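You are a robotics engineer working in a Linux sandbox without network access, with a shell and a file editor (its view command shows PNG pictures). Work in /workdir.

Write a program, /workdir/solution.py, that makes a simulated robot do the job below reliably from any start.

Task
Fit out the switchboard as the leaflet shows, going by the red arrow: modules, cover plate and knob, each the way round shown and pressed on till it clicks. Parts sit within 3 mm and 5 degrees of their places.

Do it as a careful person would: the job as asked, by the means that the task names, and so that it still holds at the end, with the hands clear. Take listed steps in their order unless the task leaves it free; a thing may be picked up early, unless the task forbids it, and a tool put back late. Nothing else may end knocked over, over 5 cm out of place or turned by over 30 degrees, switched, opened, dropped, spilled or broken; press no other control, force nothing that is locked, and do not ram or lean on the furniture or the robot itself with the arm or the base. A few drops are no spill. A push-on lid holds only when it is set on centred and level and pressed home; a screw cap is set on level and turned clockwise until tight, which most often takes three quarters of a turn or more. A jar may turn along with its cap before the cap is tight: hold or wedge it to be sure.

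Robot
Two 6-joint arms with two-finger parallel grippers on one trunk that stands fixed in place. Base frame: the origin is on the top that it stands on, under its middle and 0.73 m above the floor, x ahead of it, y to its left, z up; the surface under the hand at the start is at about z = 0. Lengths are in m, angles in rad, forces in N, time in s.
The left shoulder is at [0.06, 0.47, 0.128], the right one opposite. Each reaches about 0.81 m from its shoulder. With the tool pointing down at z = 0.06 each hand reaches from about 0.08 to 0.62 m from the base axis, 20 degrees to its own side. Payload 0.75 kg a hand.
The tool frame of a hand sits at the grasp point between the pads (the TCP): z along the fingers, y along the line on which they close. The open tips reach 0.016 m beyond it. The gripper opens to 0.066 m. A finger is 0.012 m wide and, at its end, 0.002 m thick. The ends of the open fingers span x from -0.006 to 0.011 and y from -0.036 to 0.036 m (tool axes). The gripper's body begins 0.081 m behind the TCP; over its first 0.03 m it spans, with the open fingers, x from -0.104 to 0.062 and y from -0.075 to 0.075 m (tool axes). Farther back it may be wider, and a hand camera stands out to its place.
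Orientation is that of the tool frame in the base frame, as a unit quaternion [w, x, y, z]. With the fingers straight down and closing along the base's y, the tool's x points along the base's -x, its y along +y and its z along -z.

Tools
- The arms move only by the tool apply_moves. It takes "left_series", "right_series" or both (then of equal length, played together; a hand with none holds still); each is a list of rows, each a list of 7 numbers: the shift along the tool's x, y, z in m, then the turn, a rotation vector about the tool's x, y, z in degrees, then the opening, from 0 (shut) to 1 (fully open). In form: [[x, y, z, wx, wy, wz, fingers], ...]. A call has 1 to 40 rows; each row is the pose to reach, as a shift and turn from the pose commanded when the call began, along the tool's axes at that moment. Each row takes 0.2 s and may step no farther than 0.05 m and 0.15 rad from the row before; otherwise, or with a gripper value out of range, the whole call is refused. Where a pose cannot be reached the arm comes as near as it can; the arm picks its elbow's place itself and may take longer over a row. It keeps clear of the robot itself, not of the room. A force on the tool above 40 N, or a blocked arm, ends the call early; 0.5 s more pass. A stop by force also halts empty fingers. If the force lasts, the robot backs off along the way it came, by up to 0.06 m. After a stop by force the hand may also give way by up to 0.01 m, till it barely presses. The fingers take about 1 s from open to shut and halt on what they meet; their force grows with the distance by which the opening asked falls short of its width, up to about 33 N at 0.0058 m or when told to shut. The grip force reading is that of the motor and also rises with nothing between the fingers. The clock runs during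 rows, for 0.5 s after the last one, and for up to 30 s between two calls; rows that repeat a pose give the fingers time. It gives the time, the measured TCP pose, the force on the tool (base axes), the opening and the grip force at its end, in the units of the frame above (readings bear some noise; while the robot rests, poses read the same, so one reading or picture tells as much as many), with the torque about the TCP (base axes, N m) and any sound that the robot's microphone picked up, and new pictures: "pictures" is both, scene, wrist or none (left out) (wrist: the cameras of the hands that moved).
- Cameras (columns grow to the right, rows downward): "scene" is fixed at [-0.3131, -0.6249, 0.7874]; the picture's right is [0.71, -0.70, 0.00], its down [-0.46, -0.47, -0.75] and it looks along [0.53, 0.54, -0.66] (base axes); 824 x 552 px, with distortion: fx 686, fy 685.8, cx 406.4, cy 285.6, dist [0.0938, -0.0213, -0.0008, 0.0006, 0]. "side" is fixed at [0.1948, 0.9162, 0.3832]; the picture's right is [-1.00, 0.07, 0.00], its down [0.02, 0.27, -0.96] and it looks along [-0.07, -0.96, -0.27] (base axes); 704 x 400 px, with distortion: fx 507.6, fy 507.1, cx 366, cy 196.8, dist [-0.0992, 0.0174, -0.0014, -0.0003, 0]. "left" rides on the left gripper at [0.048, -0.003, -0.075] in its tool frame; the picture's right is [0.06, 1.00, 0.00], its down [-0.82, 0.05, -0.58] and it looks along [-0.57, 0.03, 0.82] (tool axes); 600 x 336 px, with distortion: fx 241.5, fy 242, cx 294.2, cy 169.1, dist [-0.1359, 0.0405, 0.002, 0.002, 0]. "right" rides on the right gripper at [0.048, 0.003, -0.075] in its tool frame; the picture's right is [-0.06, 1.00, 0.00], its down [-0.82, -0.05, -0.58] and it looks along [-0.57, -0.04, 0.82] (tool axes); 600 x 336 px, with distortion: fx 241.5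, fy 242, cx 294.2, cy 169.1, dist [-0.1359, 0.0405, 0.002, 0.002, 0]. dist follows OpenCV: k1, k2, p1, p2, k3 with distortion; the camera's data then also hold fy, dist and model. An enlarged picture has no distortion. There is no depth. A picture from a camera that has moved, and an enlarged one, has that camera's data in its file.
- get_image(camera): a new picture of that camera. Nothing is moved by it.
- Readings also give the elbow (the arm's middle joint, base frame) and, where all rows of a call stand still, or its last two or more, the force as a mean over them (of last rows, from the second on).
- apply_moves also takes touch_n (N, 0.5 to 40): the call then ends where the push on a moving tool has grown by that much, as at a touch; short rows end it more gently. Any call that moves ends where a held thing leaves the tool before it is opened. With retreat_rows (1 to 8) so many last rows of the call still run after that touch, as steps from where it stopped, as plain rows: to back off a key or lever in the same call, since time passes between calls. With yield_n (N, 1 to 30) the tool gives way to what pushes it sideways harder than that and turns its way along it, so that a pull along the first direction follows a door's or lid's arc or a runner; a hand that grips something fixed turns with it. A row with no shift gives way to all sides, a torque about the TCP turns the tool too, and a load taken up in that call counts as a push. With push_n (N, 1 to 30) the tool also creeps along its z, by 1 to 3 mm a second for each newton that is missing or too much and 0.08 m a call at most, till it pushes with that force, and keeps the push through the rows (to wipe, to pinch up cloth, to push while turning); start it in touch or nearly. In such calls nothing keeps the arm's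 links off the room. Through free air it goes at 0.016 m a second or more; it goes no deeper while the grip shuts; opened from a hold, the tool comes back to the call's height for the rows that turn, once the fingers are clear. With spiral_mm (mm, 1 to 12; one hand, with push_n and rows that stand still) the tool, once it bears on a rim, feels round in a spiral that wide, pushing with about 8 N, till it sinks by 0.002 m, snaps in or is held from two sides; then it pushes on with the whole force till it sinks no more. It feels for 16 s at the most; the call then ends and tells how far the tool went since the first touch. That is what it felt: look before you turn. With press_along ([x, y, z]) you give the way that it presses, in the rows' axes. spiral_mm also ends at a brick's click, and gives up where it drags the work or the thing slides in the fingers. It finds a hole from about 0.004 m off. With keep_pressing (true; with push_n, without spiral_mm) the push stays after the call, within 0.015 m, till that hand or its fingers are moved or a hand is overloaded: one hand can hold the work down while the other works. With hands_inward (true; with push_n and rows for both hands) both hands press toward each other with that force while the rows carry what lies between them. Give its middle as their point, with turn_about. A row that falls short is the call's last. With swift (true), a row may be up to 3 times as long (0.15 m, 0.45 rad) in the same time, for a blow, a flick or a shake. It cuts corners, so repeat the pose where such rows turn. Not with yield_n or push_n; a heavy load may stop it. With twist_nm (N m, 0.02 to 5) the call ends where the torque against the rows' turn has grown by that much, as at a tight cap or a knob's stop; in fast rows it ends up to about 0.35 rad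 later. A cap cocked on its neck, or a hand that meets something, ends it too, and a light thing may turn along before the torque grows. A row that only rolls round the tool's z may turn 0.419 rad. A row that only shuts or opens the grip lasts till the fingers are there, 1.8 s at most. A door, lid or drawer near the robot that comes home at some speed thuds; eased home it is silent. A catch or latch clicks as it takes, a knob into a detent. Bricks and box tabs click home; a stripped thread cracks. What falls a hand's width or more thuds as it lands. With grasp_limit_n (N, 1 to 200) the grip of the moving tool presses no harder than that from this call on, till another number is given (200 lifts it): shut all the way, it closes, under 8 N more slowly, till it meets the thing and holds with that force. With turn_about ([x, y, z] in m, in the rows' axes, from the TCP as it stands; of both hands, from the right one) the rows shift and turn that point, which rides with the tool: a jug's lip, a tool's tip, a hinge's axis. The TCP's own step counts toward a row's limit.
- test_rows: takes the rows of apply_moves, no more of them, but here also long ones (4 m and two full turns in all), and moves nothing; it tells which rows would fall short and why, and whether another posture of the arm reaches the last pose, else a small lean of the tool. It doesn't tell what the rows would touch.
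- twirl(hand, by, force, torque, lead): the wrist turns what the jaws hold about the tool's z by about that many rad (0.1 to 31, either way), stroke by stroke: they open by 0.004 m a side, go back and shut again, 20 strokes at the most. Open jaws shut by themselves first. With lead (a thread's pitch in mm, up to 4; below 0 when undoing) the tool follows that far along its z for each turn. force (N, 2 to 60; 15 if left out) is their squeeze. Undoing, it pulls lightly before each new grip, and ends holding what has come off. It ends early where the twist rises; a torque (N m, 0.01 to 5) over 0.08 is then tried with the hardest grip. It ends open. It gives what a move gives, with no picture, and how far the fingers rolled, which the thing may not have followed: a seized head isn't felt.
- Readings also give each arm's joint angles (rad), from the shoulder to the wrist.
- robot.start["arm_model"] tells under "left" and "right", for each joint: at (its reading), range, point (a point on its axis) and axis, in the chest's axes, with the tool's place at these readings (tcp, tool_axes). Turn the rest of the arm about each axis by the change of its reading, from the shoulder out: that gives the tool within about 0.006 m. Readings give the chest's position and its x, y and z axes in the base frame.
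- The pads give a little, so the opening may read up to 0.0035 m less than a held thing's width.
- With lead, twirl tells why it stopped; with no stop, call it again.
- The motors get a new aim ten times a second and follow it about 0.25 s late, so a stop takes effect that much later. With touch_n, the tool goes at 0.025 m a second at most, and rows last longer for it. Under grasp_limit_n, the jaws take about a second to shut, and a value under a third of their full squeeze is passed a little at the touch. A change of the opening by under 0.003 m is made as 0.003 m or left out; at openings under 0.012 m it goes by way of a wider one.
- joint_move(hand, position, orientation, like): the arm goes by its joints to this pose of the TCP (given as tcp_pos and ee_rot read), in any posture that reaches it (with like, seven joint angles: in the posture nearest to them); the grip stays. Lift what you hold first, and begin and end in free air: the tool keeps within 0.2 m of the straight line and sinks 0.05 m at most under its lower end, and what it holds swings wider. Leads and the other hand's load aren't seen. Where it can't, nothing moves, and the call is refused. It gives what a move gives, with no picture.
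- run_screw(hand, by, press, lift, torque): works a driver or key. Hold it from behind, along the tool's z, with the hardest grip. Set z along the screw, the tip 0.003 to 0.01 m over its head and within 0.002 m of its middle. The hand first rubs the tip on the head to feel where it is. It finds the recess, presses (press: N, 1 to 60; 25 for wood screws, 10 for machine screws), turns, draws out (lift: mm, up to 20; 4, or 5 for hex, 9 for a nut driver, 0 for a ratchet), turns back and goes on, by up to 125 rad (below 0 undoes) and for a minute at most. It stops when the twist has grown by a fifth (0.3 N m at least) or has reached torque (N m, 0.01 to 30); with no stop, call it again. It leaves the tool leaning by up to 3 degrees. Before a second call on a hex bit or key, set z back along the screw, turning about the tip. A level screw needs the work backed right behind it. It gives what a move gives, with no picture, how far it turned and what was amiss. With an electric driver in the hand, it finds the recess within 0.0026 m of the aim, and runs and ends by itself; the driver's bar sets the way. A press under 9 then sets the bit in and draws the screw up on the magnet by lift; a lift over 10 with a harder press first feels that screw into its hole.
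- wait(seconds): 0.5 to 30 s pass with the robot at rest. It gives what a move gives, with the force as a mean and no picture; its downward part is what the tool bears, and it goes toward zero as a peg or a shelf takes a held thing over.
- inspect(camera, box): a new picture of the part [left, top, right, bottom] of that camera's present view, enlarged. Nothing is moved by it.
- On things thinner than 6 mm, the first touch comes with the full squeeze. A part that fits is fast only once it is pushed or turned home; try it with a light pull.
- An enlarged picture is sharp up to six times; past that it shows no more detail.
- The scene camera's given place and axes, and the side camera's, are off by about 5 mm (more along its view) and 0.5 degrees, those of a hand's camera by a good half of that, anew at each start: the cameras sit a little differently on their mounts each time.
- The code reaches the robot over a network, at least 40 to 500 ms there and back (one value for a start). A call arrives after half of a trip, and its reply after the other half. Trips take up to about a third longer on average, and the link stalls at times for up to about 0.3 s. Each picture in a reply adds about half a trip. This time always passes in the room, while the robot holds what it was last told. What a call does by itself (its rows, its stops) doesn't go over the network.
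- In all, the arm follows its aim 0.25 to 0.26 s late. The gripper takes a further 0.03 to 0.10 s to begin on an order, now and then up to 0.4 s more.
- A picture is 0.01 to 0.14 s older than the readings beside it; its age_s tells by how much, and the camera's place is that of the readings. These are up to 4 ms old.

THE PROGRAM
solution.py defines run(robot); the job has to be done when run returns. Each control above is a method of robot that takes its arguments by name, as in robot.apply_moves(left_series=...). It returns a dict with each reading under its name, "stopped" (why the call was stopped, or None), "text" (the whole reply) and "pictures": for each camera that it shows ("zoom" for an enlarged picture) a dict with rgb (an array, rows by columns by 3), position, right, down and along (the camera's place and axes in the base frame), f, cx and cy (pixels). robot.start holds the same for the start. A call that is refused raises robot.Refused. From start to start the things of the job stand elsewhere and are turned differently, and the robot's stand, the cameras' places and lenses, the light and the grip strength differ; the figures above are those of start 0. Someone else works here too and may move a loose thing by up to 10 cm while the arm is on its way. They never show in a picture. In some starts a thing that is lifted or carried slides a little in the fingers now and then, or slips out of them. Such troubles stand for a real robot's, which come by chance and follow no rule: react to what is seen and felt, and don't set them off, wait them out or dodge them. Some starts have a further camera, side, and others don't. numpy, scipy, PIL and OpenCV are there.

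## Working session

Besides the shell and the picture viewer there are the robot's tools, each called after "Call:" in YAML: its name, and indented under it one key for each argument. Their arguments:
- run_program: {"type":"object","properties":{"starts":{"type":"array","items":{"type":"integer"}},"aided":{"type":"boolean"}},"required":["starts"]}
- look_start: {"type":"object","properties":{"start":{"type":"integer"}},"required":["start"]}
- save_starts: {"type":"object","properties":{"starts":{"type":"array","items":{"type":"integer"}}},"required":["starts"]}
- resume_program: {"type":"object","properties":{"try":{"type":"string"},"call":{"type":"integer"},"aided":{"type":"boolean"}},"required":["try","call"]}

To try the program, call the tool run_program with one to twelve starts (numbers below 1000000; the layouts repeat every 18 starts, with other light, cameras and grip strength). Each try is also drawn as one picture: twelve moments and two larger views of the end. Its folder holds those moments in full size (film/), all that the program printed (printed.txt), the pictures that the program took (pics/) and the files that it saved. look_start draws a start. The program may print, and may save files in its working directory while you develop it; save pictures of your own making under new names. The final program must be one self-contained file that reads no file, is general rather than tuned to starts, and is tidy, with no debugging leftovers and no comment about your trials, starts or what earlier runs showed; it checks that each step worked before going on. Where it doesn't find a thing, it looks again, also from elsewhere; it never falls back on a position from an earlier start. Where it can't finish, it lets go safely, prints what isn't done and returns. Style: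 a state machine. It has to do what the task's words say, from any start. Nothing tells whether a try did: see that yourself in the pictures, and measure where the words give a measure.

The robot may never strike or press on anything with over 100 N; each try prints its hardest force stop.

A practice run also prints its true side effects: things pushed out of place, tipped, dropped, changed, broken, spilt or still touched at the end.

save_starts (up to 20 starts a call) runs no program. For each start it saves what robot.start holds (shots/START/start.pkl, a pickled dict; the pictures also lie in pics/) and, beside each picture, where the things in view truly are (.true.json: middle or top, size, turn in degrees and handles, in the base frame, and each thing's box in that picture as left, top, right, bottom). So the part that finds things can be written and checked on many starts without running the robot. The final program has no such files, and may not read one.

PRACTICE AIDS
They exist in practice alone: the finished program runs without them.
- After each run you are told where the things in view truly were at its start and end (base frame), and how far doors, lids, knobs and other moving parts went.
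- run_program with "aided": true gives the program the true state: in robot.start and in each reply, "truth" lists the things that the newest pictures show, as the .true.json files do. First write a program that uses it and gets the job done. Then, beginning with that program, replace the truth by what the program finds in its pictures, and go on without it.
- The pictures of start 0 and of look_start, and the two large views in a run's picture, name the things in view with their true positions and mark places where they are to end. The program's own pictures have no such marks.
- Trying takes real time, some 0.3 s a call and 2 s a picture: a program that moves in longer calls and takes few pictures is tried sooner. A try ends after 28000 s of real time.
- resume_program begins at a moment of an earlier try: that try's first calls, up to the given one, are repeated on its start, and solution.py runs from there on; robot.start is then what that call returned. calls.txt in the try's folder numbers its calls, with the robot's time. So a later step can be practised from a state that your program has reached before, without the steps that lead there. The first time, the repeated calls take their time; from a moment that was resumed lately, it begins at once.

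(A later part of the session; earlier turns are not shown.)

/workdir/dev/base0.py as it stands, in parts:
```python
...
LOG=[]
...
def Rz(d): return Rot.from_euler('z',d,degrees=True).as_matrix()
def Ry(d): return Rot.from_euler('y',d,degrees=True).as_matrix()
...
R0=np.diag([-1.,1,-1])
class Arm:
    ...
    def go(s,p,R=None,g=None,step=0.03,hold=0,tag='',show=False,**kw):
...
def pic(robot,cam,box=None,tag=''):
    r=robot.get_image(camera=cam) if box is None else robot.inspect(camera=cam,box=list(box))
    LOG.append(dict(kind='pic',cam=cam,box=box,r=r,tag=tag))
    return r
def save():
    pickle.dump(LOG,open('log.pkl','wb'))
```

Call:
run_program:
  starts: [5]
  aided: true

```text
start 5: the program ran to its end; ended at 66 s after 47 calls; force stops 0; side effects: none; picture: runs/003_start5/film.png
truly, at the start (base frame, m): switchboard base middle [0.184, 0.005, 0.032], turned -90.0 degrees; white switch module middle [0.314, 0.185, 0.021], turned -90.0 degrees; white switch module middle [0.314, 0.245, 0.021], turned -90.0 degrees; white switch module middle [0.229, 0.185, 0.021], turned -90.0 degrees; white switch module middle [0.229, 0.245, 0.021], turned -90.0 degrees; red indicator module middle [0.314, 0.305, 0.021], turned -90.0 degrees; grey blank module middle [0.229, 0.305, 0.019], turned -90.0 degrees; white socket module middle [0.139, 0.26, 0.019], turned -90.0 degrees; black charger module middle [0.109, -0.18, 0.019], turned -90.0 degrees; cream regulator module middle [0.139, 0.18, 0.025], turned -90.0 degrees; gold cover plate middle [0.264, -0.245, 0.021], turned -90.0 degrees; black regulator knob middle [-0.013, -0.278, 0.008], turned 137.0 degrees; switchboard leaflet middle [0.484, 0.0, 0.133], turned -91.0 degrees
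truly, at the end (base frame, m): switchboard base middle [0.184, 0.005, 0.032], turned -90.0 degrees; white switch module middle [0.314, 0.185, 0.021], turned -90.0 degrees; white switch module middle [0.314, 0.245, 0.021], turned -90.0 degrees; white switch module middle [0.229, 0.185, 0.021], turned -90.0 degrees; white switch module middle [0.229, 0.245, 0.021], turned -90.0 degrees; red indicator module middle [0.314, 0.305, 0.021], turned -90.0 degrees; grey blank module middle [0.229, 0.305, 0.019], turned -90.0 degrees; white socket module middle [0.139, 0.26, 0.019], turned -90.0 degrees; black charger module middle [0.109, -0.18, 0.019], turned -90.0 degrees; cream regulator module middle [0.139, 0.18, 0.025], turned -90.0 degrees; gold cover plate middle [0.264, -0.245, 0.021], turned -90.0 degrees; black regulator knob middle [-0.013, -0.278, 0.008], turned 137.0 degrees; green parts tray middle [0.214, 0.0, 0.008], turned -90.0 degrees; switchboard leaflet middle [0.484, 0.0, 0.133], turned -91.0 degrees
 1.5  2.7 -4.4] deg [ 0.89 -0.24 -0.  ] F [-0.6, 3.5, -0.3] w 0.0659 None
 left cmd [0.22  0.03  0.112] err mm [ 1.5  2.5 -3.3] deg [ 0.89 -0.24 -0.  ] F [0.8, 2.8, -0.3] w 0.0659 None
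 left cmd [0.22  0.03  0.111] err mm [ 1.8  1.8 -2. ] deg [ 0.81 -0.32 -0.  ] F [-0.6, 1.4, 0.6] w 0.0659 None
 left cmd [0.22 0.03 0.11] err mm [ 2.   1.3 -1.1] deg [ 0.57 -0.41 -0.  ] F [-0.5, -0.3, 1.9] w 0.0659 None
21.28679585456848
time_s: 55.9
left_tcp_pos: [0.222, 0.0312, 0.1087]
left_ee_rot: [-0.001, 0.708, 0.706, 0.006]
left_ft_force: [-0.6, 0.8, 0.3]
left_mean force: [0.08, 0.11, 0.98]
left_torque: [0.12, 0.09, -0.03]
left_width: 0.0659
left_gripper_force: 0.0
left_joint angles: [1.222, 0.422, 0.0, 1.381, -0.01, 1.346, -0.349]
left_elbow: [0.1208, 0.3039, 0.3771]
right_tcp_pos: [0.3961, -0.4691, 0.203]
right_ee_rot: [-0.005, 0.0, 1.0, -0.001]
right_ft_force: [-0.1, 0.2, 0.4]
right_mean force: [0.16, -0.03, 0.06]
right_torque: [0.01, 0.03, -0.01]
right_width: 0.0659
right_gripper_force: 0.0
right_joint angles: [0.003, -0.066, 0.0, 1.733, -0.002, 1.487, 0.003]
right_elbow: [0.0989, -0.47, 0.4308]
chest position: [0.0, -0.0001, 0.1279]
chest axes: [[1.0, 0.0, 0.0], [0.0, 1.0, 0.0], [0.0, 0.0, 1.0]]
left hand would fall short: row 2, 3, 5 (row 2: joint 5 at its end (1 is at the shoulder); short by 0.001 m and 0.698 rad; no clear posture reaches the last pose from here)
 left cmd [0.184 0.    0.25 ] err mm [ 14.   10.9 -55.8] deg [-10.72  -0.37  -0.18] F [-3.9, 14.5, -5.8] w 0.0659 None
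 left cmd [0.25 0.3  0.25] err mm [  15.1    6.  -111. ] deg [-10.67   0.33  -0.13] F [5.3, -3.7, 0.6] w 0.0 None
time_s: 61.7
left_tcp_pos: [0.2651, 0.306, 0.139]
left_ee_rot: [0.044, 0.499, 0.862, -0.082]
left_ft_force: [5.3, -3.7, 0.6]
left_torque: [0.12, 0.12, -0.05]
left_width: 0.0
left_gripper_force: 24.1
left_joint angles: [0.552, -0.333, 0.0, 2.229, 0.176, 1.159, -0.564]
left_elbow: [0.0241, 0.4921, 0.431]
right_tcp_pos: [0.3961, -0.4691, 0.203]
right_ee_rot: [-0.005, 0.0, 1.0, -0.001]
right_ft_force: [-0.5, -0.2, -0.9]
right_torque: [-0.02, 0.03, 0.05]
right_width: 0.0659
right_gripper_force: 0.0
right_joint angles: [0.003, -0.066, 0.0, 1.731, -0.002, 1.487, 0.003]
right_elbow: [0.0989, -0.47, 0.4308]
left joints allow a turn about the tool's z of: [2.443, -3.491]
chest position: [0.0, -0.0001, 0.1279]
chest axes: [[1.0, 0.0, 0.0], [0.0, 1.0, 0.0], [0.0, 0.0, 1.0]]
 right cmd [ 0.2  -0.25  0.2 ] err mm [ 0.8 -3.4 -2.7] deg [-0.89 -0.24 -0.32] F [-2.1, -3.2, -1.6] w 0.0659 None
```

```bash
cd /workdir; grep -v '^right_\|^left_\|^chest' runs/003_start5/printed.txt | cut -c1-200 | head -48; ls runs/003_start5 runs/003_start5/pics | grep -v json | tr '\n' ' '; cat > dev/mont.py <<'EOF'
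import sys,glob
from PIL import Image, ImageDraw
def mont(fs,out,cols=3,w=600):
    ims=[Image.open(f).convert('RGB') for f in fs]
    ims=[im.resize((w,int(im.height*w/im.width))) if im.width!=w else im for im in ims]
    h=max(im.height for im in ims); rows=(len(ims)+cols-1)//cols
    W=Image.new('RGB',(w*cols,h*rows))
    for i,(im,f) in enumerate(zip(ims,fs)):
        ImageDraw.Draw(im).text((2,2),f.split('/')[-1],fill=(255,255,0))
        W.paste(im,((i%cols)*w,(i//cols)*h))
    W.save(out)
if __name__=='__main__':
    mont(sys.argv[3:],'/workdir/pics/v.png',int(sys.argv[1]),int(sys.argv[2]))
EOF
python3 dev/mont.py 3 600 $(ls runs/003_start5/pics/*.png | grep -v '000_' | grep -v side | head -15)
```

```text
 left cmd [0.25 0.3  0.22] err mm [ 0.9 -1.4 -0.8] deg [0.23 0.4  0.25] F [4.8, -3.3, 3.3] w 0.0659 None
time_s: 2.5
left joints allow a turn about the tool's z of: [2.618, -3.316]
1.2375288009643555
 left cmd [0.23 0.25 0.12] err mm [ 0.6 -0.2  4.6] deg [-0.41 -0.57  0.32] F [1.1, -1.4, 3.3] w 0.0659 None
 left cmd [0.229 0.245 0.06 ] err mm [ 1.6 -1.3  3.5] deg [-0.41 -0.57  0.16] F [2.0, -0.3, 3.5] w 0.0659 None
3.32686448097229
2.68 times; it has an f, cx and cy of its own
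4.149282217025757
taken
4.779026746749878
 left cmd [0.229 0.245 0.16 ] err mm [-0.8  1.7 -8.3] deg [0.97 0.32 0.16] F [0.5, -0.1, -3.5] w 0.0659 None
 left cmd [0.184 0.    0.2  ] err mm [-2.   2.7 -2.6] deg [ 0.49 -0.32 -0.16] F [-1.2, 9.9, -3.8] w 0.0659 None
 left cmd [0.22 0.03 0.11] err mm [  0.3  -1.4 -10.6] deg [ 1.38 -0.08 -0.  ] F [3.2, -10.3, 0.5] w 0.0659 None
 left cmd [0.221 0.03  0.11 ] err mm [ -0.7  -1.  -11. ] deg [ 1.3  -0.16 -0.16] F [2.2, -7.6, -0.9] w 0.0659 None
 left cmd [0.222 0.03  0.11 ] err mm [ -0.5  -0.6 -10.9] deg [ 1.3  -0.16 -0.16] F [2.4, -3.6, -2.8] w 0.0659 None
 left cmd [0.223 0.03  0.11 ] err mm [ -0.3   0.  -10.3] deg [ 1.3  -0.16 -0.16] F [0.8, -4.1, -2.3] w 0.0659 None
 left cmd [0.224 0.03  0.11 ] err mm [ -1.3   0.1 -10.1] deg [ 1.3  -0.16 -0.16] F [1.7, -4.1, -1.8] w 0.0659 None
 left cmd [0.225 0.03  0.11 ] err mm [-0.8  0.9 -9.9] deg [ 1.3  -0.16 -0.16] F [0.6, -3.7, -2.3] w 0.0659 None
 left cmd [0.226 0.03  0.11 ] err mm [-1.4  1.2 -9.6] deg [ 1.3  -0.16 -0.16] F [0.1, -1.6, -1.8] w 0.0659 None
 left cmd [0.225 0.03  0.11 ] err mm [-0.3  1.  -9.4] deg [ 1.3  -0.16 -0.16] F [-0.1, -1.7, -1.9] w 0.0659 None
 left cmd [0.224 0.03  0.11 ] err mm [ 0.8  0.9 -9.1] deg [ 1.3  -0.16 -0.16] F [1.1, -3.9, -1.8] w 0.0659 None
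 left cmd [0.223 0.03  0.11 ] err mm [ 1.8  0.9 -8.9] deg [ 1.21 -0.08 -0.08] F [1.4, -4.2, -1.3] w 0.0659 None
 left cmd [0.222 0.03  0.11 ] err mm [ 2.8  1.  -8.6] deg [ 1.22 -0.08 -0.  ] F [2.5, -7.3, -0.3] w 0.0659 None
 left cmd [0.221 0.03  0.11 ] err mm [ 2.5  0.7 -8.6] deg [ 1.22 -0.08 -0.  ] F [4.8, -8.9, 0.1] w 0.0659 None
 left cmd [0.22 0.03 0.11] err mm [ 2.6  0.7 -8.6] deg [ 1.3  -0.16 -0.  ] F [3.8, -10.2, -0.3] w 0.0659 None
 left cmd [0.22  0.031 0.11 ] err mm [ 2.1  0.2 -9.4] deg [ 1.38 -0.08 -0.  ] F [4.3, -10.5, 0.4] w 0.0659 None
 left cmd [0.22  0.032 0.11 ] err mm [ 1.9 -0.3 -9.5] deg [ 1.38 -0.08 -0.  ] F [3.0, -10.8, -0.3] w 0.0659 None
 left cmd [0.22  0.033 0.11 ] err mm [ 1.8 -1.  -9.3] deg [ 1.3  -0.16 -0.  ] F [3.6, -10.2, -0.6] w 0.0659 None
 left cmd [0.22  0.034 0.11 ] err mm [  1.4  -0.6 -10.1] deg [ 1.38 -0.08 -0.  ] F [3.2, -10.2, 0.1] w 0.0659 None
 left cmd [0.22  0.035 0.11 ] err mm [ 0.8 -0.4 -9.9] deg [ 1.38 -0.08 -0.  ] F [4.1, -11.7, -0.2] w 0.0659 None
 left cmd [0.22  0.036 0.11 ] err mm [ 0.3 -0.3 -9.6] deg [ 1.38 -0.08 -0.  ] F [3.9, -10.1, 0.3] w 0.0659 None
 left cmd [0.22  0.035 0.11 ] err mm [ 0.3  0.8 -9.6] deg [ 1.38 -0.08 -0.  ] F [4.0, -10.5, -0.3] w 0.0659 None
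 left cmd [0.22  0.034 0.11 ] err mm [ 0.3  1.9 -9.4] deg [ 1.3  -0.16 -0.  ] F [0.4, -2.0, -2.0] w 0.0659 None
 left cmd [0.22  0.033 0.11 ] err mm [ 0.3  2.8 -9.1] deg [ 1.3  -0.16 -0.  ] F [-1.2, 0.9, -2.2] w 0.0659 None
 left cmd [0.22  0.032 0.11 ] err mm [ 0.6  3.4 -8.8] deg [ 1.3  -0.16 -0.  ] F [-1.7, 3.4, -3.1] w 0.0659 None
 left cmd [0.22  0.031 0.11 ] err mm [ 1.   3.5 -7.5] deg [ 1.05 -0.24 -0.  ] F [-1.8, 4.2, -3.5] w 0.0659 None
 left cmd [0.22 0.03 0.11] err mm [ 1.1  3.7 -5.4] deg [ 0.89 -0.24 -0.  ] F [-1.9, 5.5, -2.9] w 0.0659 None
 left cmd [0.22  0.03  0.111] err mm [ 1.   3.9 -6.1] deg [ 0.97 -0.32 -0.  ] F [-1.3, 5.0, -2.2] w 0.0659 None
 left cmd [0.22  0.03  0.112] err mm [ 1.2  4.1 -6.6] deg [ 1.13 -0.16 -0.  ] F [-2.1, 4.7, -2.9] w 0.0659 None
 left cmd [0.22  0.03  0.113] err mm [ 1.3  3.4 -6.4] deg [ 0.97 -0.16 -0.  ] F [-1.9, 5.5, -1.8] w 0.0659 None
 left cmd [0.22  0.03  0.114] err mm [ 1.5  2.8 -5.6] deg [ 0.89 -0.24 -0.  ] F [-1.4, 6.0, -3.9] w 0.0659 None
 left cmd [0.22  0.03  0.113] err mm [ 1.5  2.7 -4.4] deg [ 0.89 -0.24 -0.  ] F [-0.6, 3.5, -0.3] w 0.0659 None
 left cmd [0.22  0.03  0.112] err mm [ 1.5  2.5 -3.3] deg [ 0.89 -0.24 -0.  ] F [0.8, 2.8, -0.3] w 0.0659 None
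 left cmd [0.22  0.03  0.111] err mm [ 1.8  1.8 -2. ] deg [ 0.81 -0.32 -0.  ] F [-0.6, 1.4, 0.6] w 0.0659 None
 left cmd [0.22 0.03 0.11] err mm [ 2.   1.3 -1.1] deg [ 0.57 -0.41 -0.  ] F [-0.5, -0.3, 1.9] w 0.0659 None
21.28679585456848
time_s: 55.9
runs/003_start5: calls.txt film film.png log.pkl pics printed.txt solution.py  runs/003_start5/pics: 000_left.png 000_right.png 000_scene.png 000_side.png 001_left.png 002_left.png 003_left.png 005_zoom.png 006_left.png 008_left.png 010_zoom.png 011_left.png 011_scene.png 012_zoom.png 054_left.png 054_scene.png 055_left.png 056_right.png 056_scene.png 
```

View /workdir/pics/v.png

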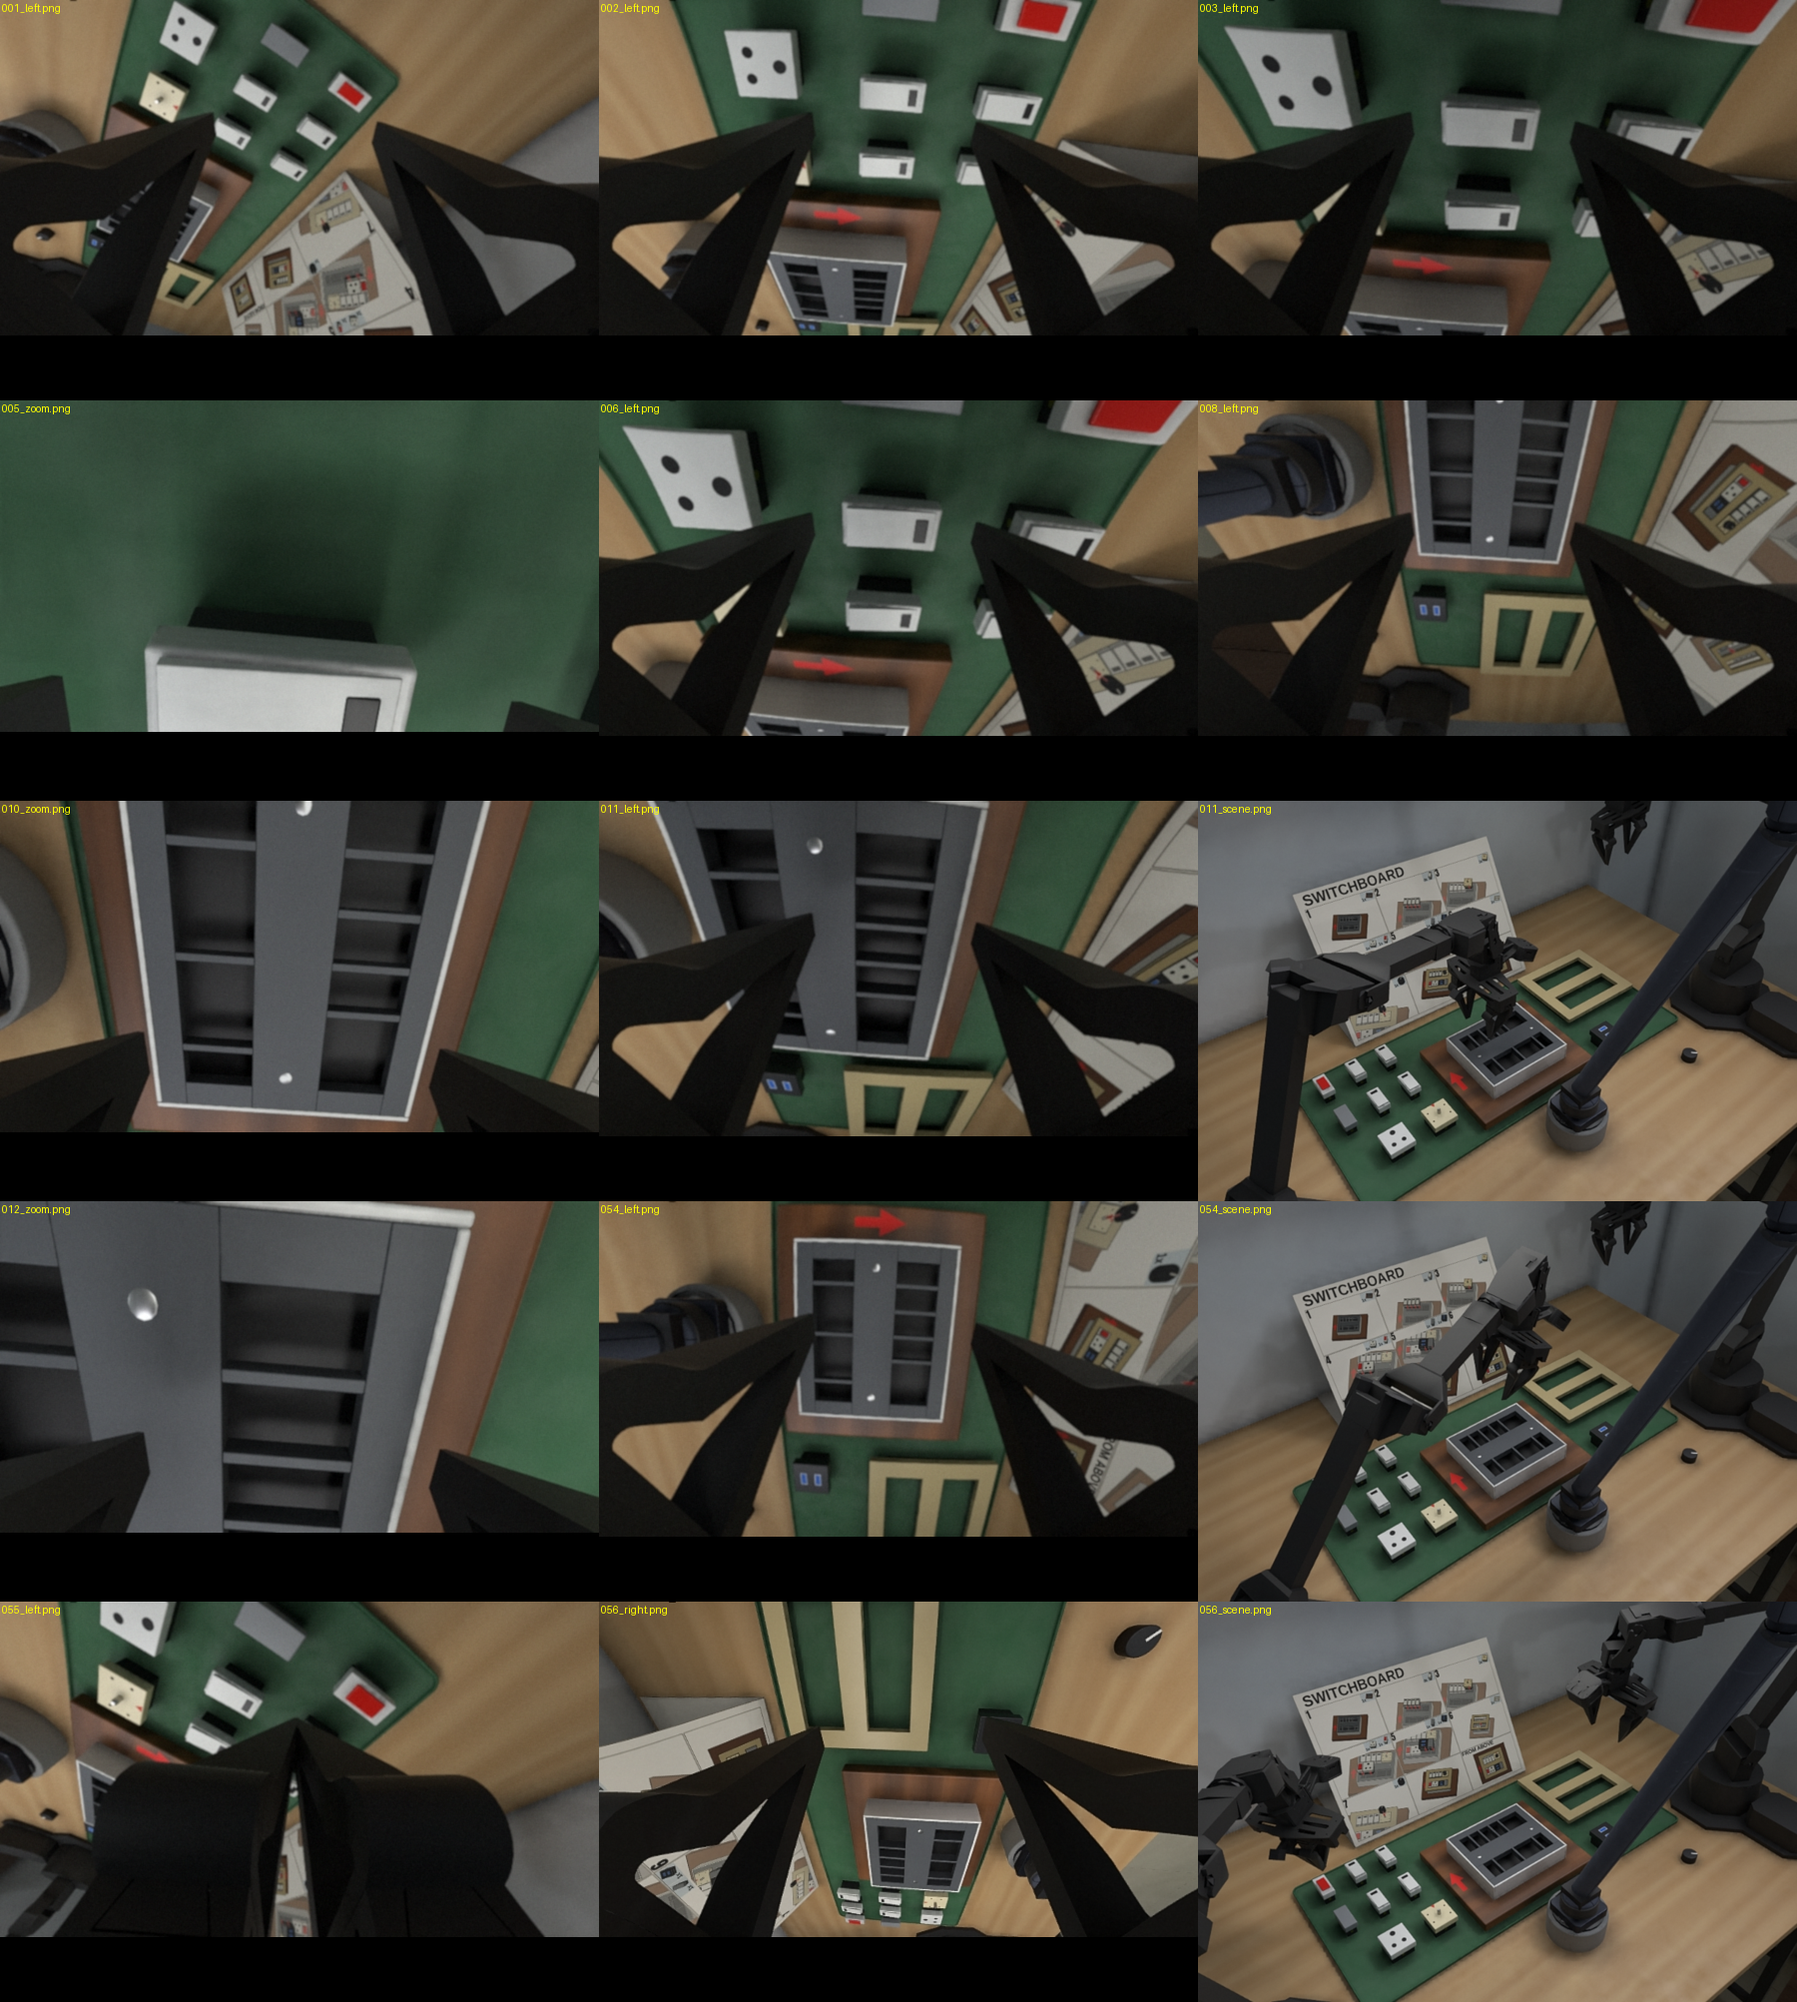

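```bash
cd /workdir; cat >> dev/base0.py <<'EOF'
def proj(p,X):
    X=np.atleast_2d(X)-p['position']; c=np.stack([X@p['right'],X@p['down'],X@p['along']],1)
    x=c[:,:2]/c[:,2:]
    if 'dist' in p:
        k1,k2,p1,p2,k3=p['dist']; r2=(x**2).sum(1); a=1+k1*r2+k2*r2**2
        x=np.stack([x[:,0]*a+2*p1*x[:,0]*x[:,1]+p2*(r2+2*x[:,0]**2),x[:,1]*a+p1*(r2+2*x[:,1]**2)+2*p2*x[:,0]*x[:,1]],1)
    return x*[p['f'],p.get('fy',p['f'])]+[p['cx'],p['cy']]
def zoom_at(robot,cam,p,X,half,tag=''):
    u=proj(p,X)[0]; d=(np.array(X)-p['position'])@p['along']; H,W=p['rgb'].shape[:2]
    h=p['f']*half/d; w=h*W/H
    b=[max(0,u[0]-w),max(0,u[1]-h),min(W,u[0]+w),min(H,u[1]+h)]
    return pic(robot,cam,[int(v) for v in b],tag)
EOF
cat dev/base0.py > solution.py; cat >> solution.py <<'EOF'
def run(robot):
    L=Arm(robot,'left'); Rr=Arm(robot,'right')
    LOG.append(dict(kind='start',r=robot.start))
    T={t['name']+str(i):t for i,t in enumerate(robot.start['truth'])}
    P=robot.start['pictures']
    zoom_at(robot,'scene',P['scene'],[0.42,-0.13,0.06],0.07,'leaf')
    zoom_at(robot,'scene',P['scene'],[0.184,0.005,0.04],0.13,'base')
    if 'side' in P:
        zoom_at(robot,'side',P['side'],[0.184,0.005,0.04],0.07,'base')
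        zoom_at(robot,'side',P['side'],[0.264,-0.245,0.02],0.07,'plate')
        zoom_at(robot,'side',P['side'],[0.314,0.25,0.02],0.05,'m')
        zoom_at(robot,'side',P['side'],[0.14,0.22,0.02],0.05,'m')
    for nm,X,yaw in [('sw',[0.229,0.245,0.02],-90),('ind',[0.314,0.305,0.02],-90),('blank',[0.229,0.305,0.02],0),('sw0',[0.229,0.245,0.02],0),('reg',[0.139,0.18,0.02],-90),('sock',[0.139,0.26,0.02],-90)]+[('tip',t['centre'],-90) for t in T.values() if t['tilt']>30]:
        X=np.array(X)
        R=Rz(yaw)@R0
        r=L.go(X+[0,0,0.09]+R[:,0]*0.035,R,pictures='wrist',tag=nm)
        zoom_at(robot,'left',r['pictures']['left'],X,0.035,nm)
    L.go([0.2,0.2,0.2],Rz(-90)@R0)
    for p,R in [([0.184,0.03,0.2],Rz(-90)@R0@Ry(15)),([0.184,0.10,0.15],Rz(-90)@R0),([0.22,0.05,0.12],Rz(-90)@R0),([0.15,0.05,0.12],Rz(-90)@R0),([0.15,0.0,0.12],Rz(-90)@R0),([0.22,0.0,0.12],Rz(-90)@R0),([0.2,0.08,0.17],Rz(-45)@R0),([0.2,0.03,0.17],Rz(-135)@R0)]:
        L.go(p,R,pictures='wrist',tag='base')
        pic(robot,'left',[150,0,450,168],'base')
    L.go([0.3,0.4,0.2],Rz(-30)@R0)
    for nm,X,yaw in [('chg',[0.109,-0.18,0.02],90),('knob',[t for t in T.values() if 'knob' in t['name']][0]['centre'],90)]:
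        X=np.array(X)
        R=Rz(yaw)@R0
        Rr.go(X+[0,0,0.16]+R[:,0]*0.035,R)
        r=Rr.go(X+[0,0,0.09]+R[:,0]*0.035,R,pictures='wrist',tag=nm)
        zoom_at(robot,'right',r['pictures']['right'],X,0.035,nm)
        Rr.go(X+[0,0,0.16]+R[:,0]*0.035,R)
    for p,R in [([0.264,-0.26,0.22],Rz(90)@R0),([0.264,-0.245,0.1],Rz(90)@R0),([0.184,-0.03,0.2],Rz(90)@R0@Ry(15)),([0.184,-0.10,0.15],Rz(90)@R0),([0.22,-0.05,0.12],Rz(90)@R0),([0.15,-0.05,0.12],Rz(90)@R0)]:
        Rr.go(p,R,pictures='wrist',tag='base')
        pic(robot,'right',[150,0,450,168],'base')
    save()
EOF
```

```text
(no output)
```

Call:
run_program:
  starts: [4]
  aided: true

```text
start 4: the program ran to its end; ended at 60 s after 58 calls; force stops 0; side effects: none; picture: runs/004_start4/film.png
truly, at the start (base frame, m): switchboard base middle [0.184, 0.005, 0.032], turned -90.0 degrees; white switch module middle [0.348, 0.168, 0.016], turned -175.0 degrees; white switch module middle [0.314, 0.245, 0.021], turned -90.0 degrees; white switch module middle [0.229, 0.185, 0.021], turned -90.0 degrees; white switch module middle [0.229, 0.245, 0.021], turned -90.0 degrees; red indicator module middle [0.314, 0.305, 0.021], turned -90.0 degrees; grey blank module middle [0.229, 0.305, 0.019], turned -90.0 degrees; white socket module middle [0.139, 0.26, 0.019], turned -90.0 degrees; black charger module middle [0.109, -0.18, 0.019], turned -90.0 degrees; cream regulator module middle [0.139, 0.18, 0.025], turned -90.0 degrees; gold cover plate middle [0.264, -0.245, 0.021], turned -90.0 degrees; black regulator knob middle [0.081, -0.328, 0.012], turned -54.0 degrees; switchboard leaflet middle [0.481, 0.0, 0.133], turned -90.0 degrees
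truly, at the end (base frame, m): switchboard base middle [0.184, 0.005, 0.032], turned -90.0 degrees; white switch module middle [0.348, 0.168, 0.016], turned -175.0 degrees; white switch module middle [0.314, 0.245, 0.021], turned -90.0 degrees; white switch module middle [0.229, 0.185, 0.021], turned -90.0 degrees; white switch module middle [0.229, 0.245, 0.021], turned -90.0 degrees; red indicator module middle [0.314, 0.305, 0.021], turned -90.0 degrees; grey blank module middle [0.229, 0.305, 0.019], turned -90.0 degrees; white socket module middle [0.139, 0.26, 0.019], turned -90.0 degrees; black charger module middle [0.109, -0.18, 0.019], turned -90.0 degrees; cream regulator module middle [0.112, 0.166, 0.025], turned -90.0 degrees; gold cover plate middle [0.264, -0.245, 0.021], turned -90.0 degrees; black regulator knob middle [0.081, -0.328, 0.012], turned -54.0 degrees; green parts tray middle [0.214, 0.0, 0.008], turned -90.0 degrees; switchboard leaflet middle [0.481, 0.0, 0.133], turned -90.0 degrees
mm [ 5.4 -2.1 -4. ] deg [ 0.41 -0.24 -0.16] F [3.1, -5.6, 2.1] w 0.0661 None
base left cmd [0.184 0.03  0.2  ] err mm [ 0.8  0.3 -2. ] deg [ 0.61 -0.33  0.04] F [-3.9, 10.5, -3.8] w 0.0661 None
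base left cmd [0.184 0.1   0.15 ] err mm [ 1.8 -2.6 -5.1] deg [ 1.62 -0.16  0.16] F [3.0, -6.4, 0.0] w 0.0661 None
base left cmd [0.22 0.05 0.12] err mm [-1.8  4.  -2.2] deg [ 0.89 -0.24 -0.  ] F [-2.4, 6.5, -0.7] w 0.0661 None
base left cmd [0.15 0.05 0.12] err mm [ 0.8 -0.3 -9.7] deg [ 1.62 -0.16 -0.16] F [2.2, -9.4, -0.2] w 0.0661 None
base left cmd [0.15 0.   0.12] err mm [ 2.2  2.7 -3.6] deg [ 0.57 -0.41 -0.  ] F [-1.1, 9.1, -1.4] w 0.0661 None
base left cmd [0.22 0.   0.12] err mm [ 0.3  2.2 -4. ] deg [ 0.65 -0.32  0.16] F [-2.9, 9.4, -1.0] w 0.0661 None
base left cmd [0.2  0.08 0.17] err mm [ 2.6 -2.6 -8.7] deg [ 0.93 -0.14 -0.65] F [2.9, -7.9, 0.0] w 0.0661 None
base left cmd [0.2  0.03 0.17] err mm [ 2.3  1.9 -3.4] deg [ 0.49 -0.29  0.54] F [-3.1, 9.4, -3.4] w 0.0661 None
 left cmd [0.3 0.4 0.2] err mm [ 2.8 -0.6 -0.2] deg [ 0.11 -0.03 -0.27] F [4.0, -1.7, 0.1] w 0.0661 None
 right cmd [ 0.109 -0.215  0.18 ] err mm [ 1.  -5.4 -3.7] deg [-0.89 -0.73 -0.4 ] F [-0.8, -3.7, -1.2] w 0.0661 None
chg right cmd [ 0.109 -0.215  0.11 ] err mm [ 1.4 -1.5  1.1] deg [-0.24 -0.89  0.  ] F [-0.3, 0.8, 2.5] w 0.0661 None
 right cmd [ 0.109 -0.215  0.18 ] err mm [ 1.3 -2.7 -7.1] deg [-1.38 -0.73 -0.16] F [0.1, 0.1, -3.7] w 0.0661 None
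 right cmd [ 0.081 -0.363  0.172] err mm [1.7 1.5 0.2] deg [-0.   -0.97  0.  ] F [1.4, 1.5, 1.8] w 0.0661 None
knob right cmd [ 0.081 -0.363  0.102] err mm [ 2.1 -1.2  5.4] deg [-0.   -0.97  0.16] F [-0.6, -1.4, 2.9] w 0.0661 None
 right cmd [ 0.081 -0.363  0.172] err mm [ 2.1 -2.1 -0.6] deg [-0.73 -0.89  0.  ] F [-0.3, 0.6, -2.8] w 0.0661 None
base right cmd [ 0.264 -0.26   0.22 ] err mm [ 0.6 -0.4  3.6] deg [-0.57 -0.73  0.16] F [-3.0, -1.5, -3.4] w 0.0661 None
base right cmd [ 0.264 -0.245  0.1  ] err mm [ 1.9 -2.   7.4] deg [-0.24 -0.89  0.16] F [0.1, -0.1, 2.4] w 0.0661 None
base right cmd [ 0.184 -0.03   0.2  ] err mm [-0.2 -0.1  1.6] deg [-0.93 -0.45  0.3 ] F [-1.0, -8.9, -3.1] w 0.0661 None
base right cmd [ 0.184 -0.1    0.15 ] err mm [ 3.3  0.7 -0.1] deg [-1.7  -0.57  0.16] F [1.5, 7.2, 1.7] w 0.0661 None
base right cmd [ 0.22 -0.05  0.12] err mm [ 1.2 -2.3  2.8] deg [-1.05 -0.73  0.16] F [-3.8, -7.1, -1.7] w 0.0661 None
base right cmd [ 0.15 -0.05  0.12] err mm [ 2.6 -0.8 -6.8] deg [-1.78 -0.65  0.49] F [2.7, 8.8, 0.2] w 0.0661 None
```

```bash
cd /workdir; ls runs/004_start4/pics/*zoom.png | wc -l; python3 dev/mont.py 3 600 $(ls runs/004_start4/pics/*zoom.png | head -15)
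```

```text
29
```

View /workdir/pics/v.png

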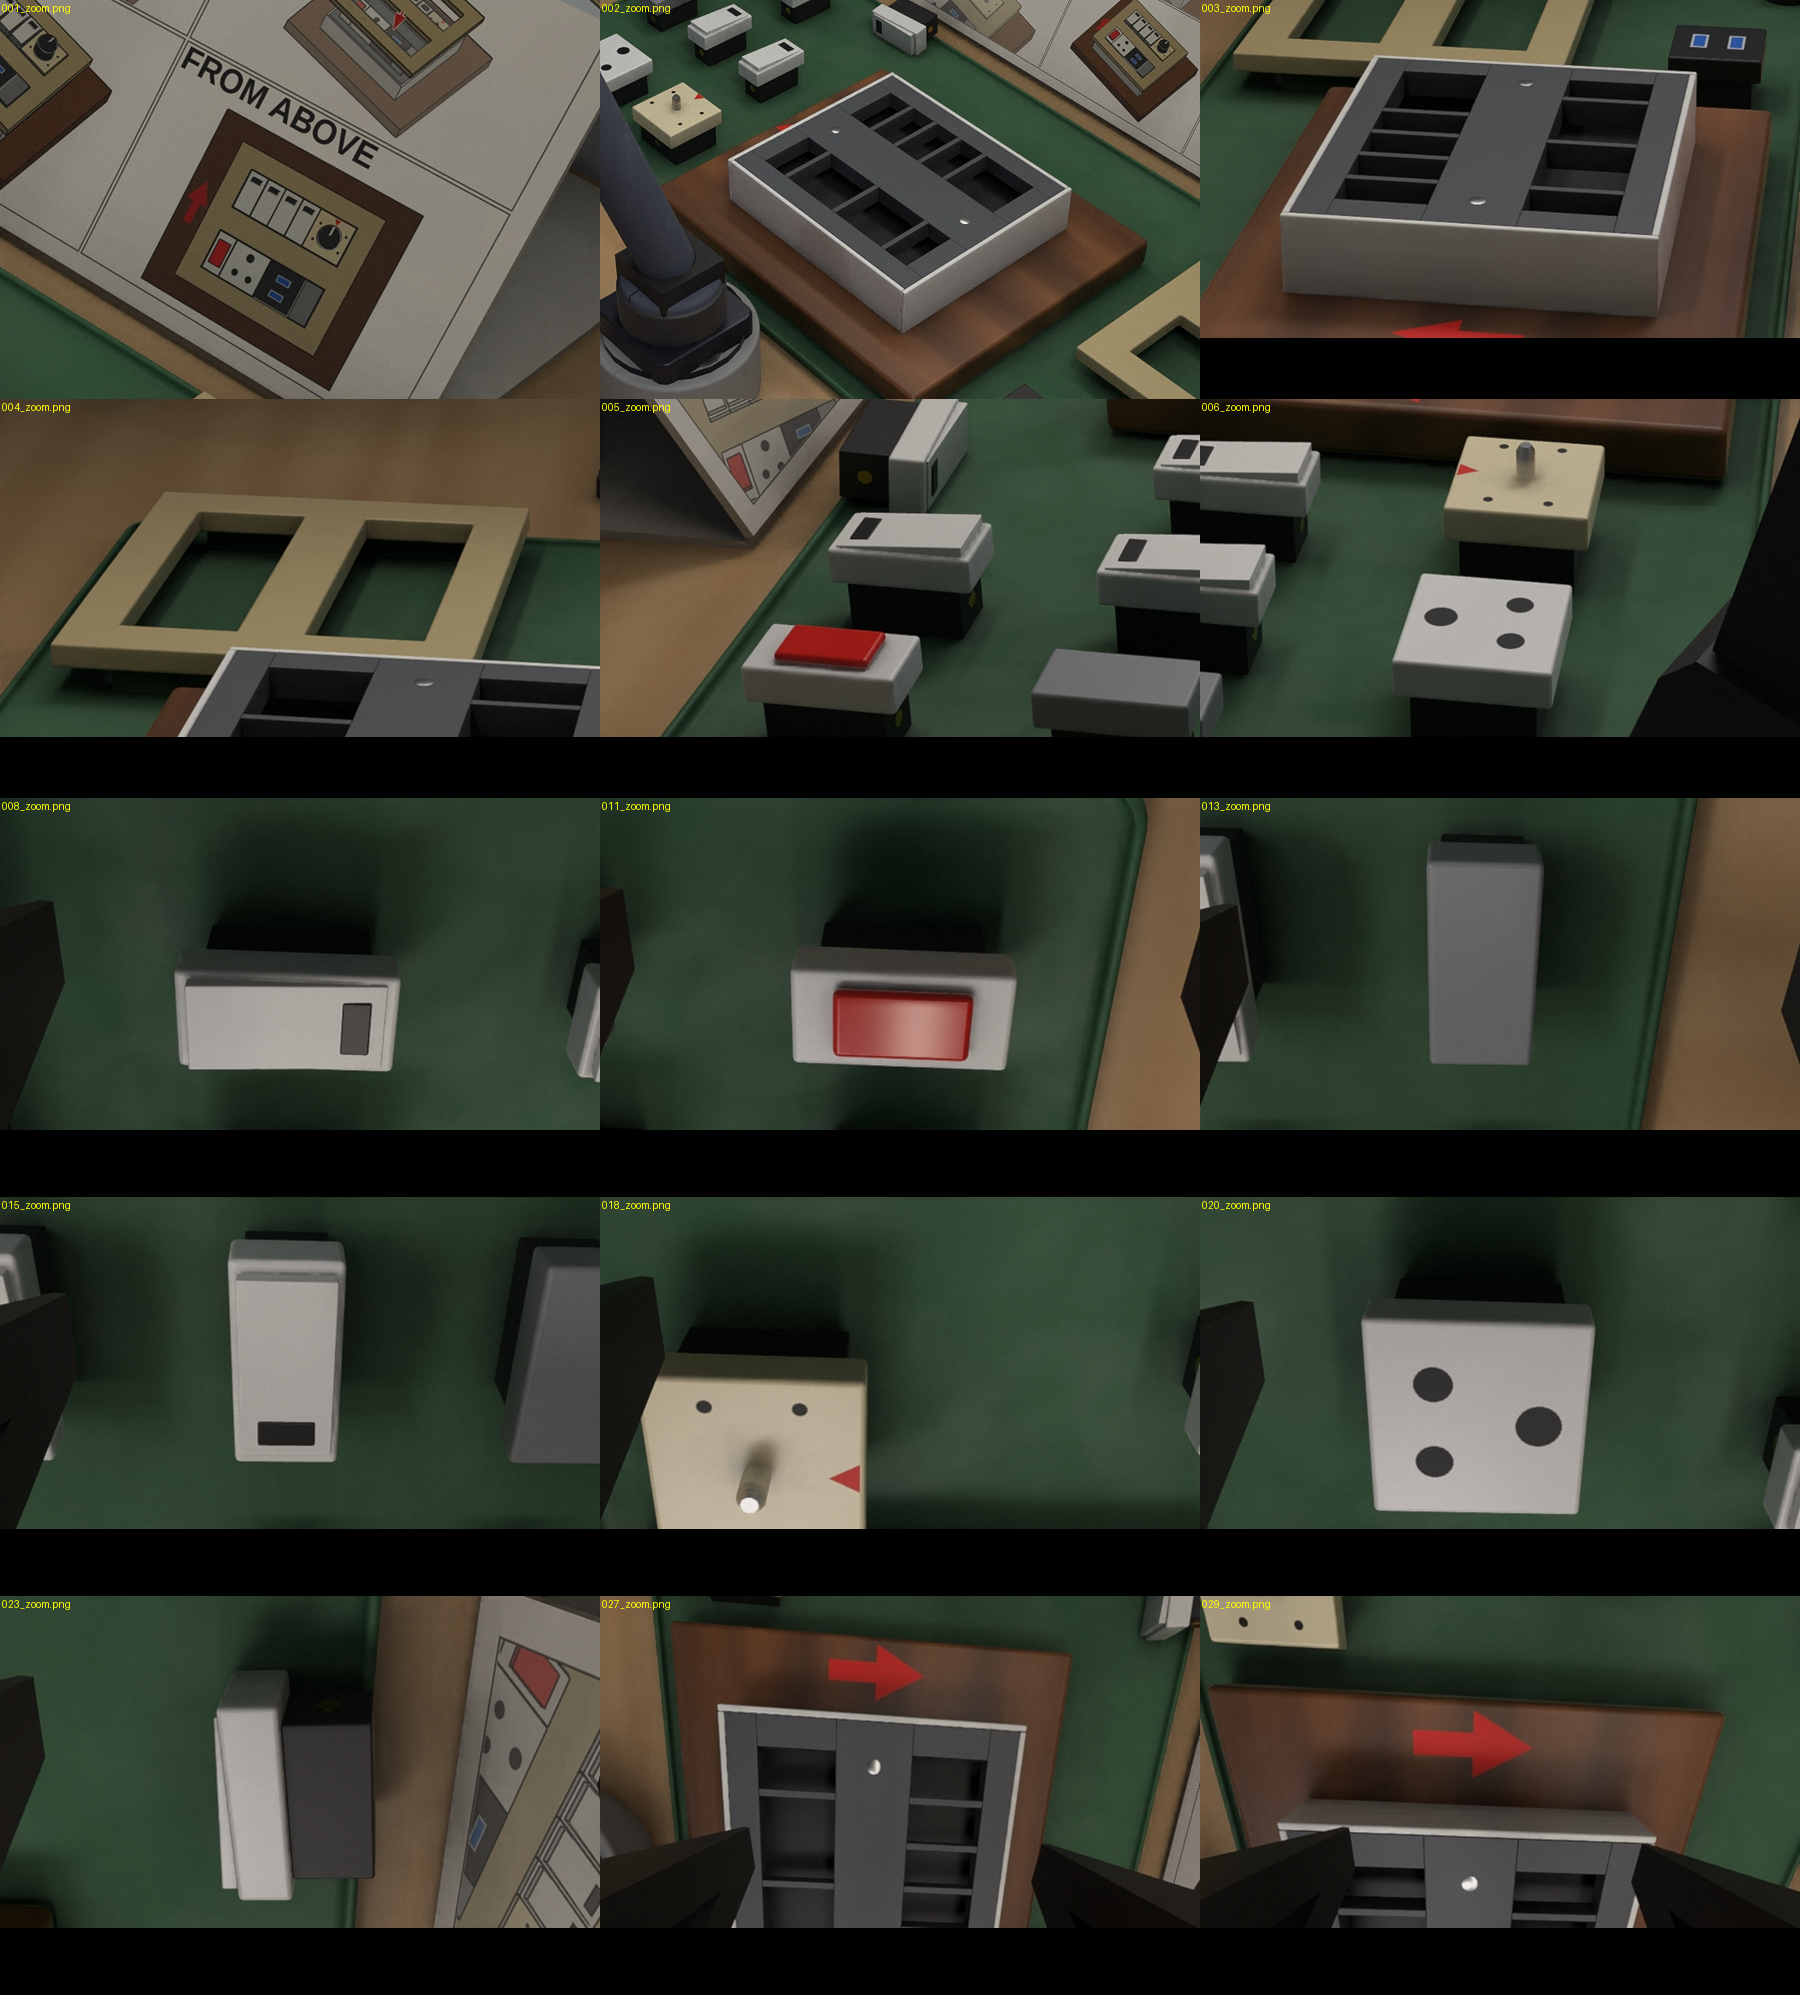

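```bash
cd /workdir; python3 dev/mont.py 3 500 $(ls runs/004_start4/pics/*zoom.png | tail -8|head -6)
```

```text
(no output)
```

View /workdir/pics/v.png

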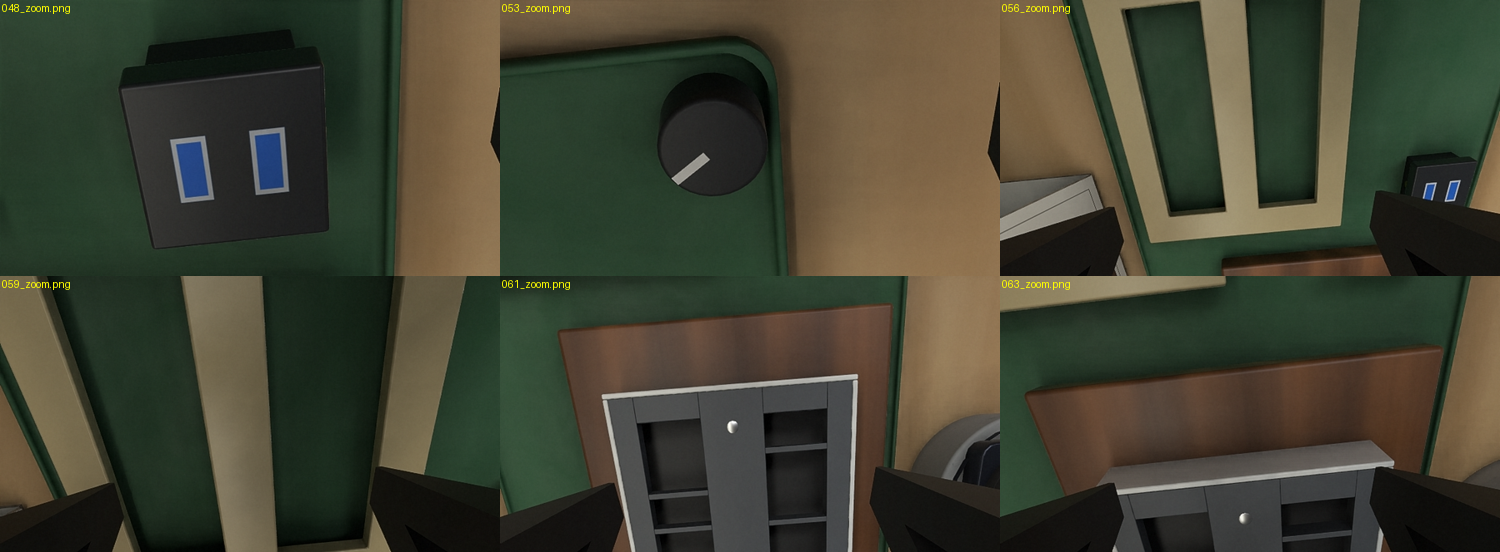

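```bash
cd /workdir; cat > dev/util.py <<'EOF'
import numpy as np, cv2, pickle, json, sys
sys.path.insert(0,'/workdir/dev')
from base0 import *
from PIL import Image
def loadpic(f):
    p=json.load(open(f.replace('.png','.json')))
    p={k:(np.array(v) if isinstance(v,list) else v) for k,v in p.items()}
    p['rgb']=np.array(Image.open(f).convert('RGB')); return p
def rect(p,c,half,z,s=4,grid=10):
    # picture up = +x, right = -y
    n=[int(2*h*1000*s) for h in half]
    a=(np.arange(n[0])-n[0]/2+.5)/s/1000; b=(np.arange(n[1])-n[1]/2+.5)/s/1000
    U,V=np.meshgrid(a,b)
    X=np.stack([c[0]-V,c[1]-U,np.full_like(U,z)],-1).reshape(-1,3)
    uv=proj(p,X).reshape(n[1],n[0],2).astype(np.float32)
    im=cv2.remap(p['rgb'],uv[...,0],uv[...,1],cv2.INTER_CUBIC)
    im=np.clip(255*(im/255.)**0.7,0,255).astype(np.uint8)
    if grid:
        for k in range(-20,21):
            x=int(n[0]/2+k*grid*s); y=int(n[1]/2+k*grid*s)
            cv2.line(im,(x,0),(x,8),(255,255,0)); cv2.line(im,(0,y),(8,y),(255,255,0))
            if k%2==0:
                cv2.putText(im,str(k*grid),(x-8,20),0,0.35,(255,255,0)); cv2.putText(im,str(-k*grid),(10,y+4),0,0.35,(255,255,0))
    return im
def show(im,f='/workdir/pics/v.png'): Image.fromarray(im).save(f)
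EOF
python3 -c "
import sys; sys.path.insert(0,'dev')
from util import *
a=rect(loadpic('runs/004_start4/pics/002_zoom.png'),[0.184,0.005],[0.1,0.09],0.059)
b=rect(loadpic('runs/002_start5/pics/008_zoom.png'),[0.264,-0.245],[0.1,0.09],0.026)
show(np.hstack([a,b]))
"
```

```text
(no output)
```

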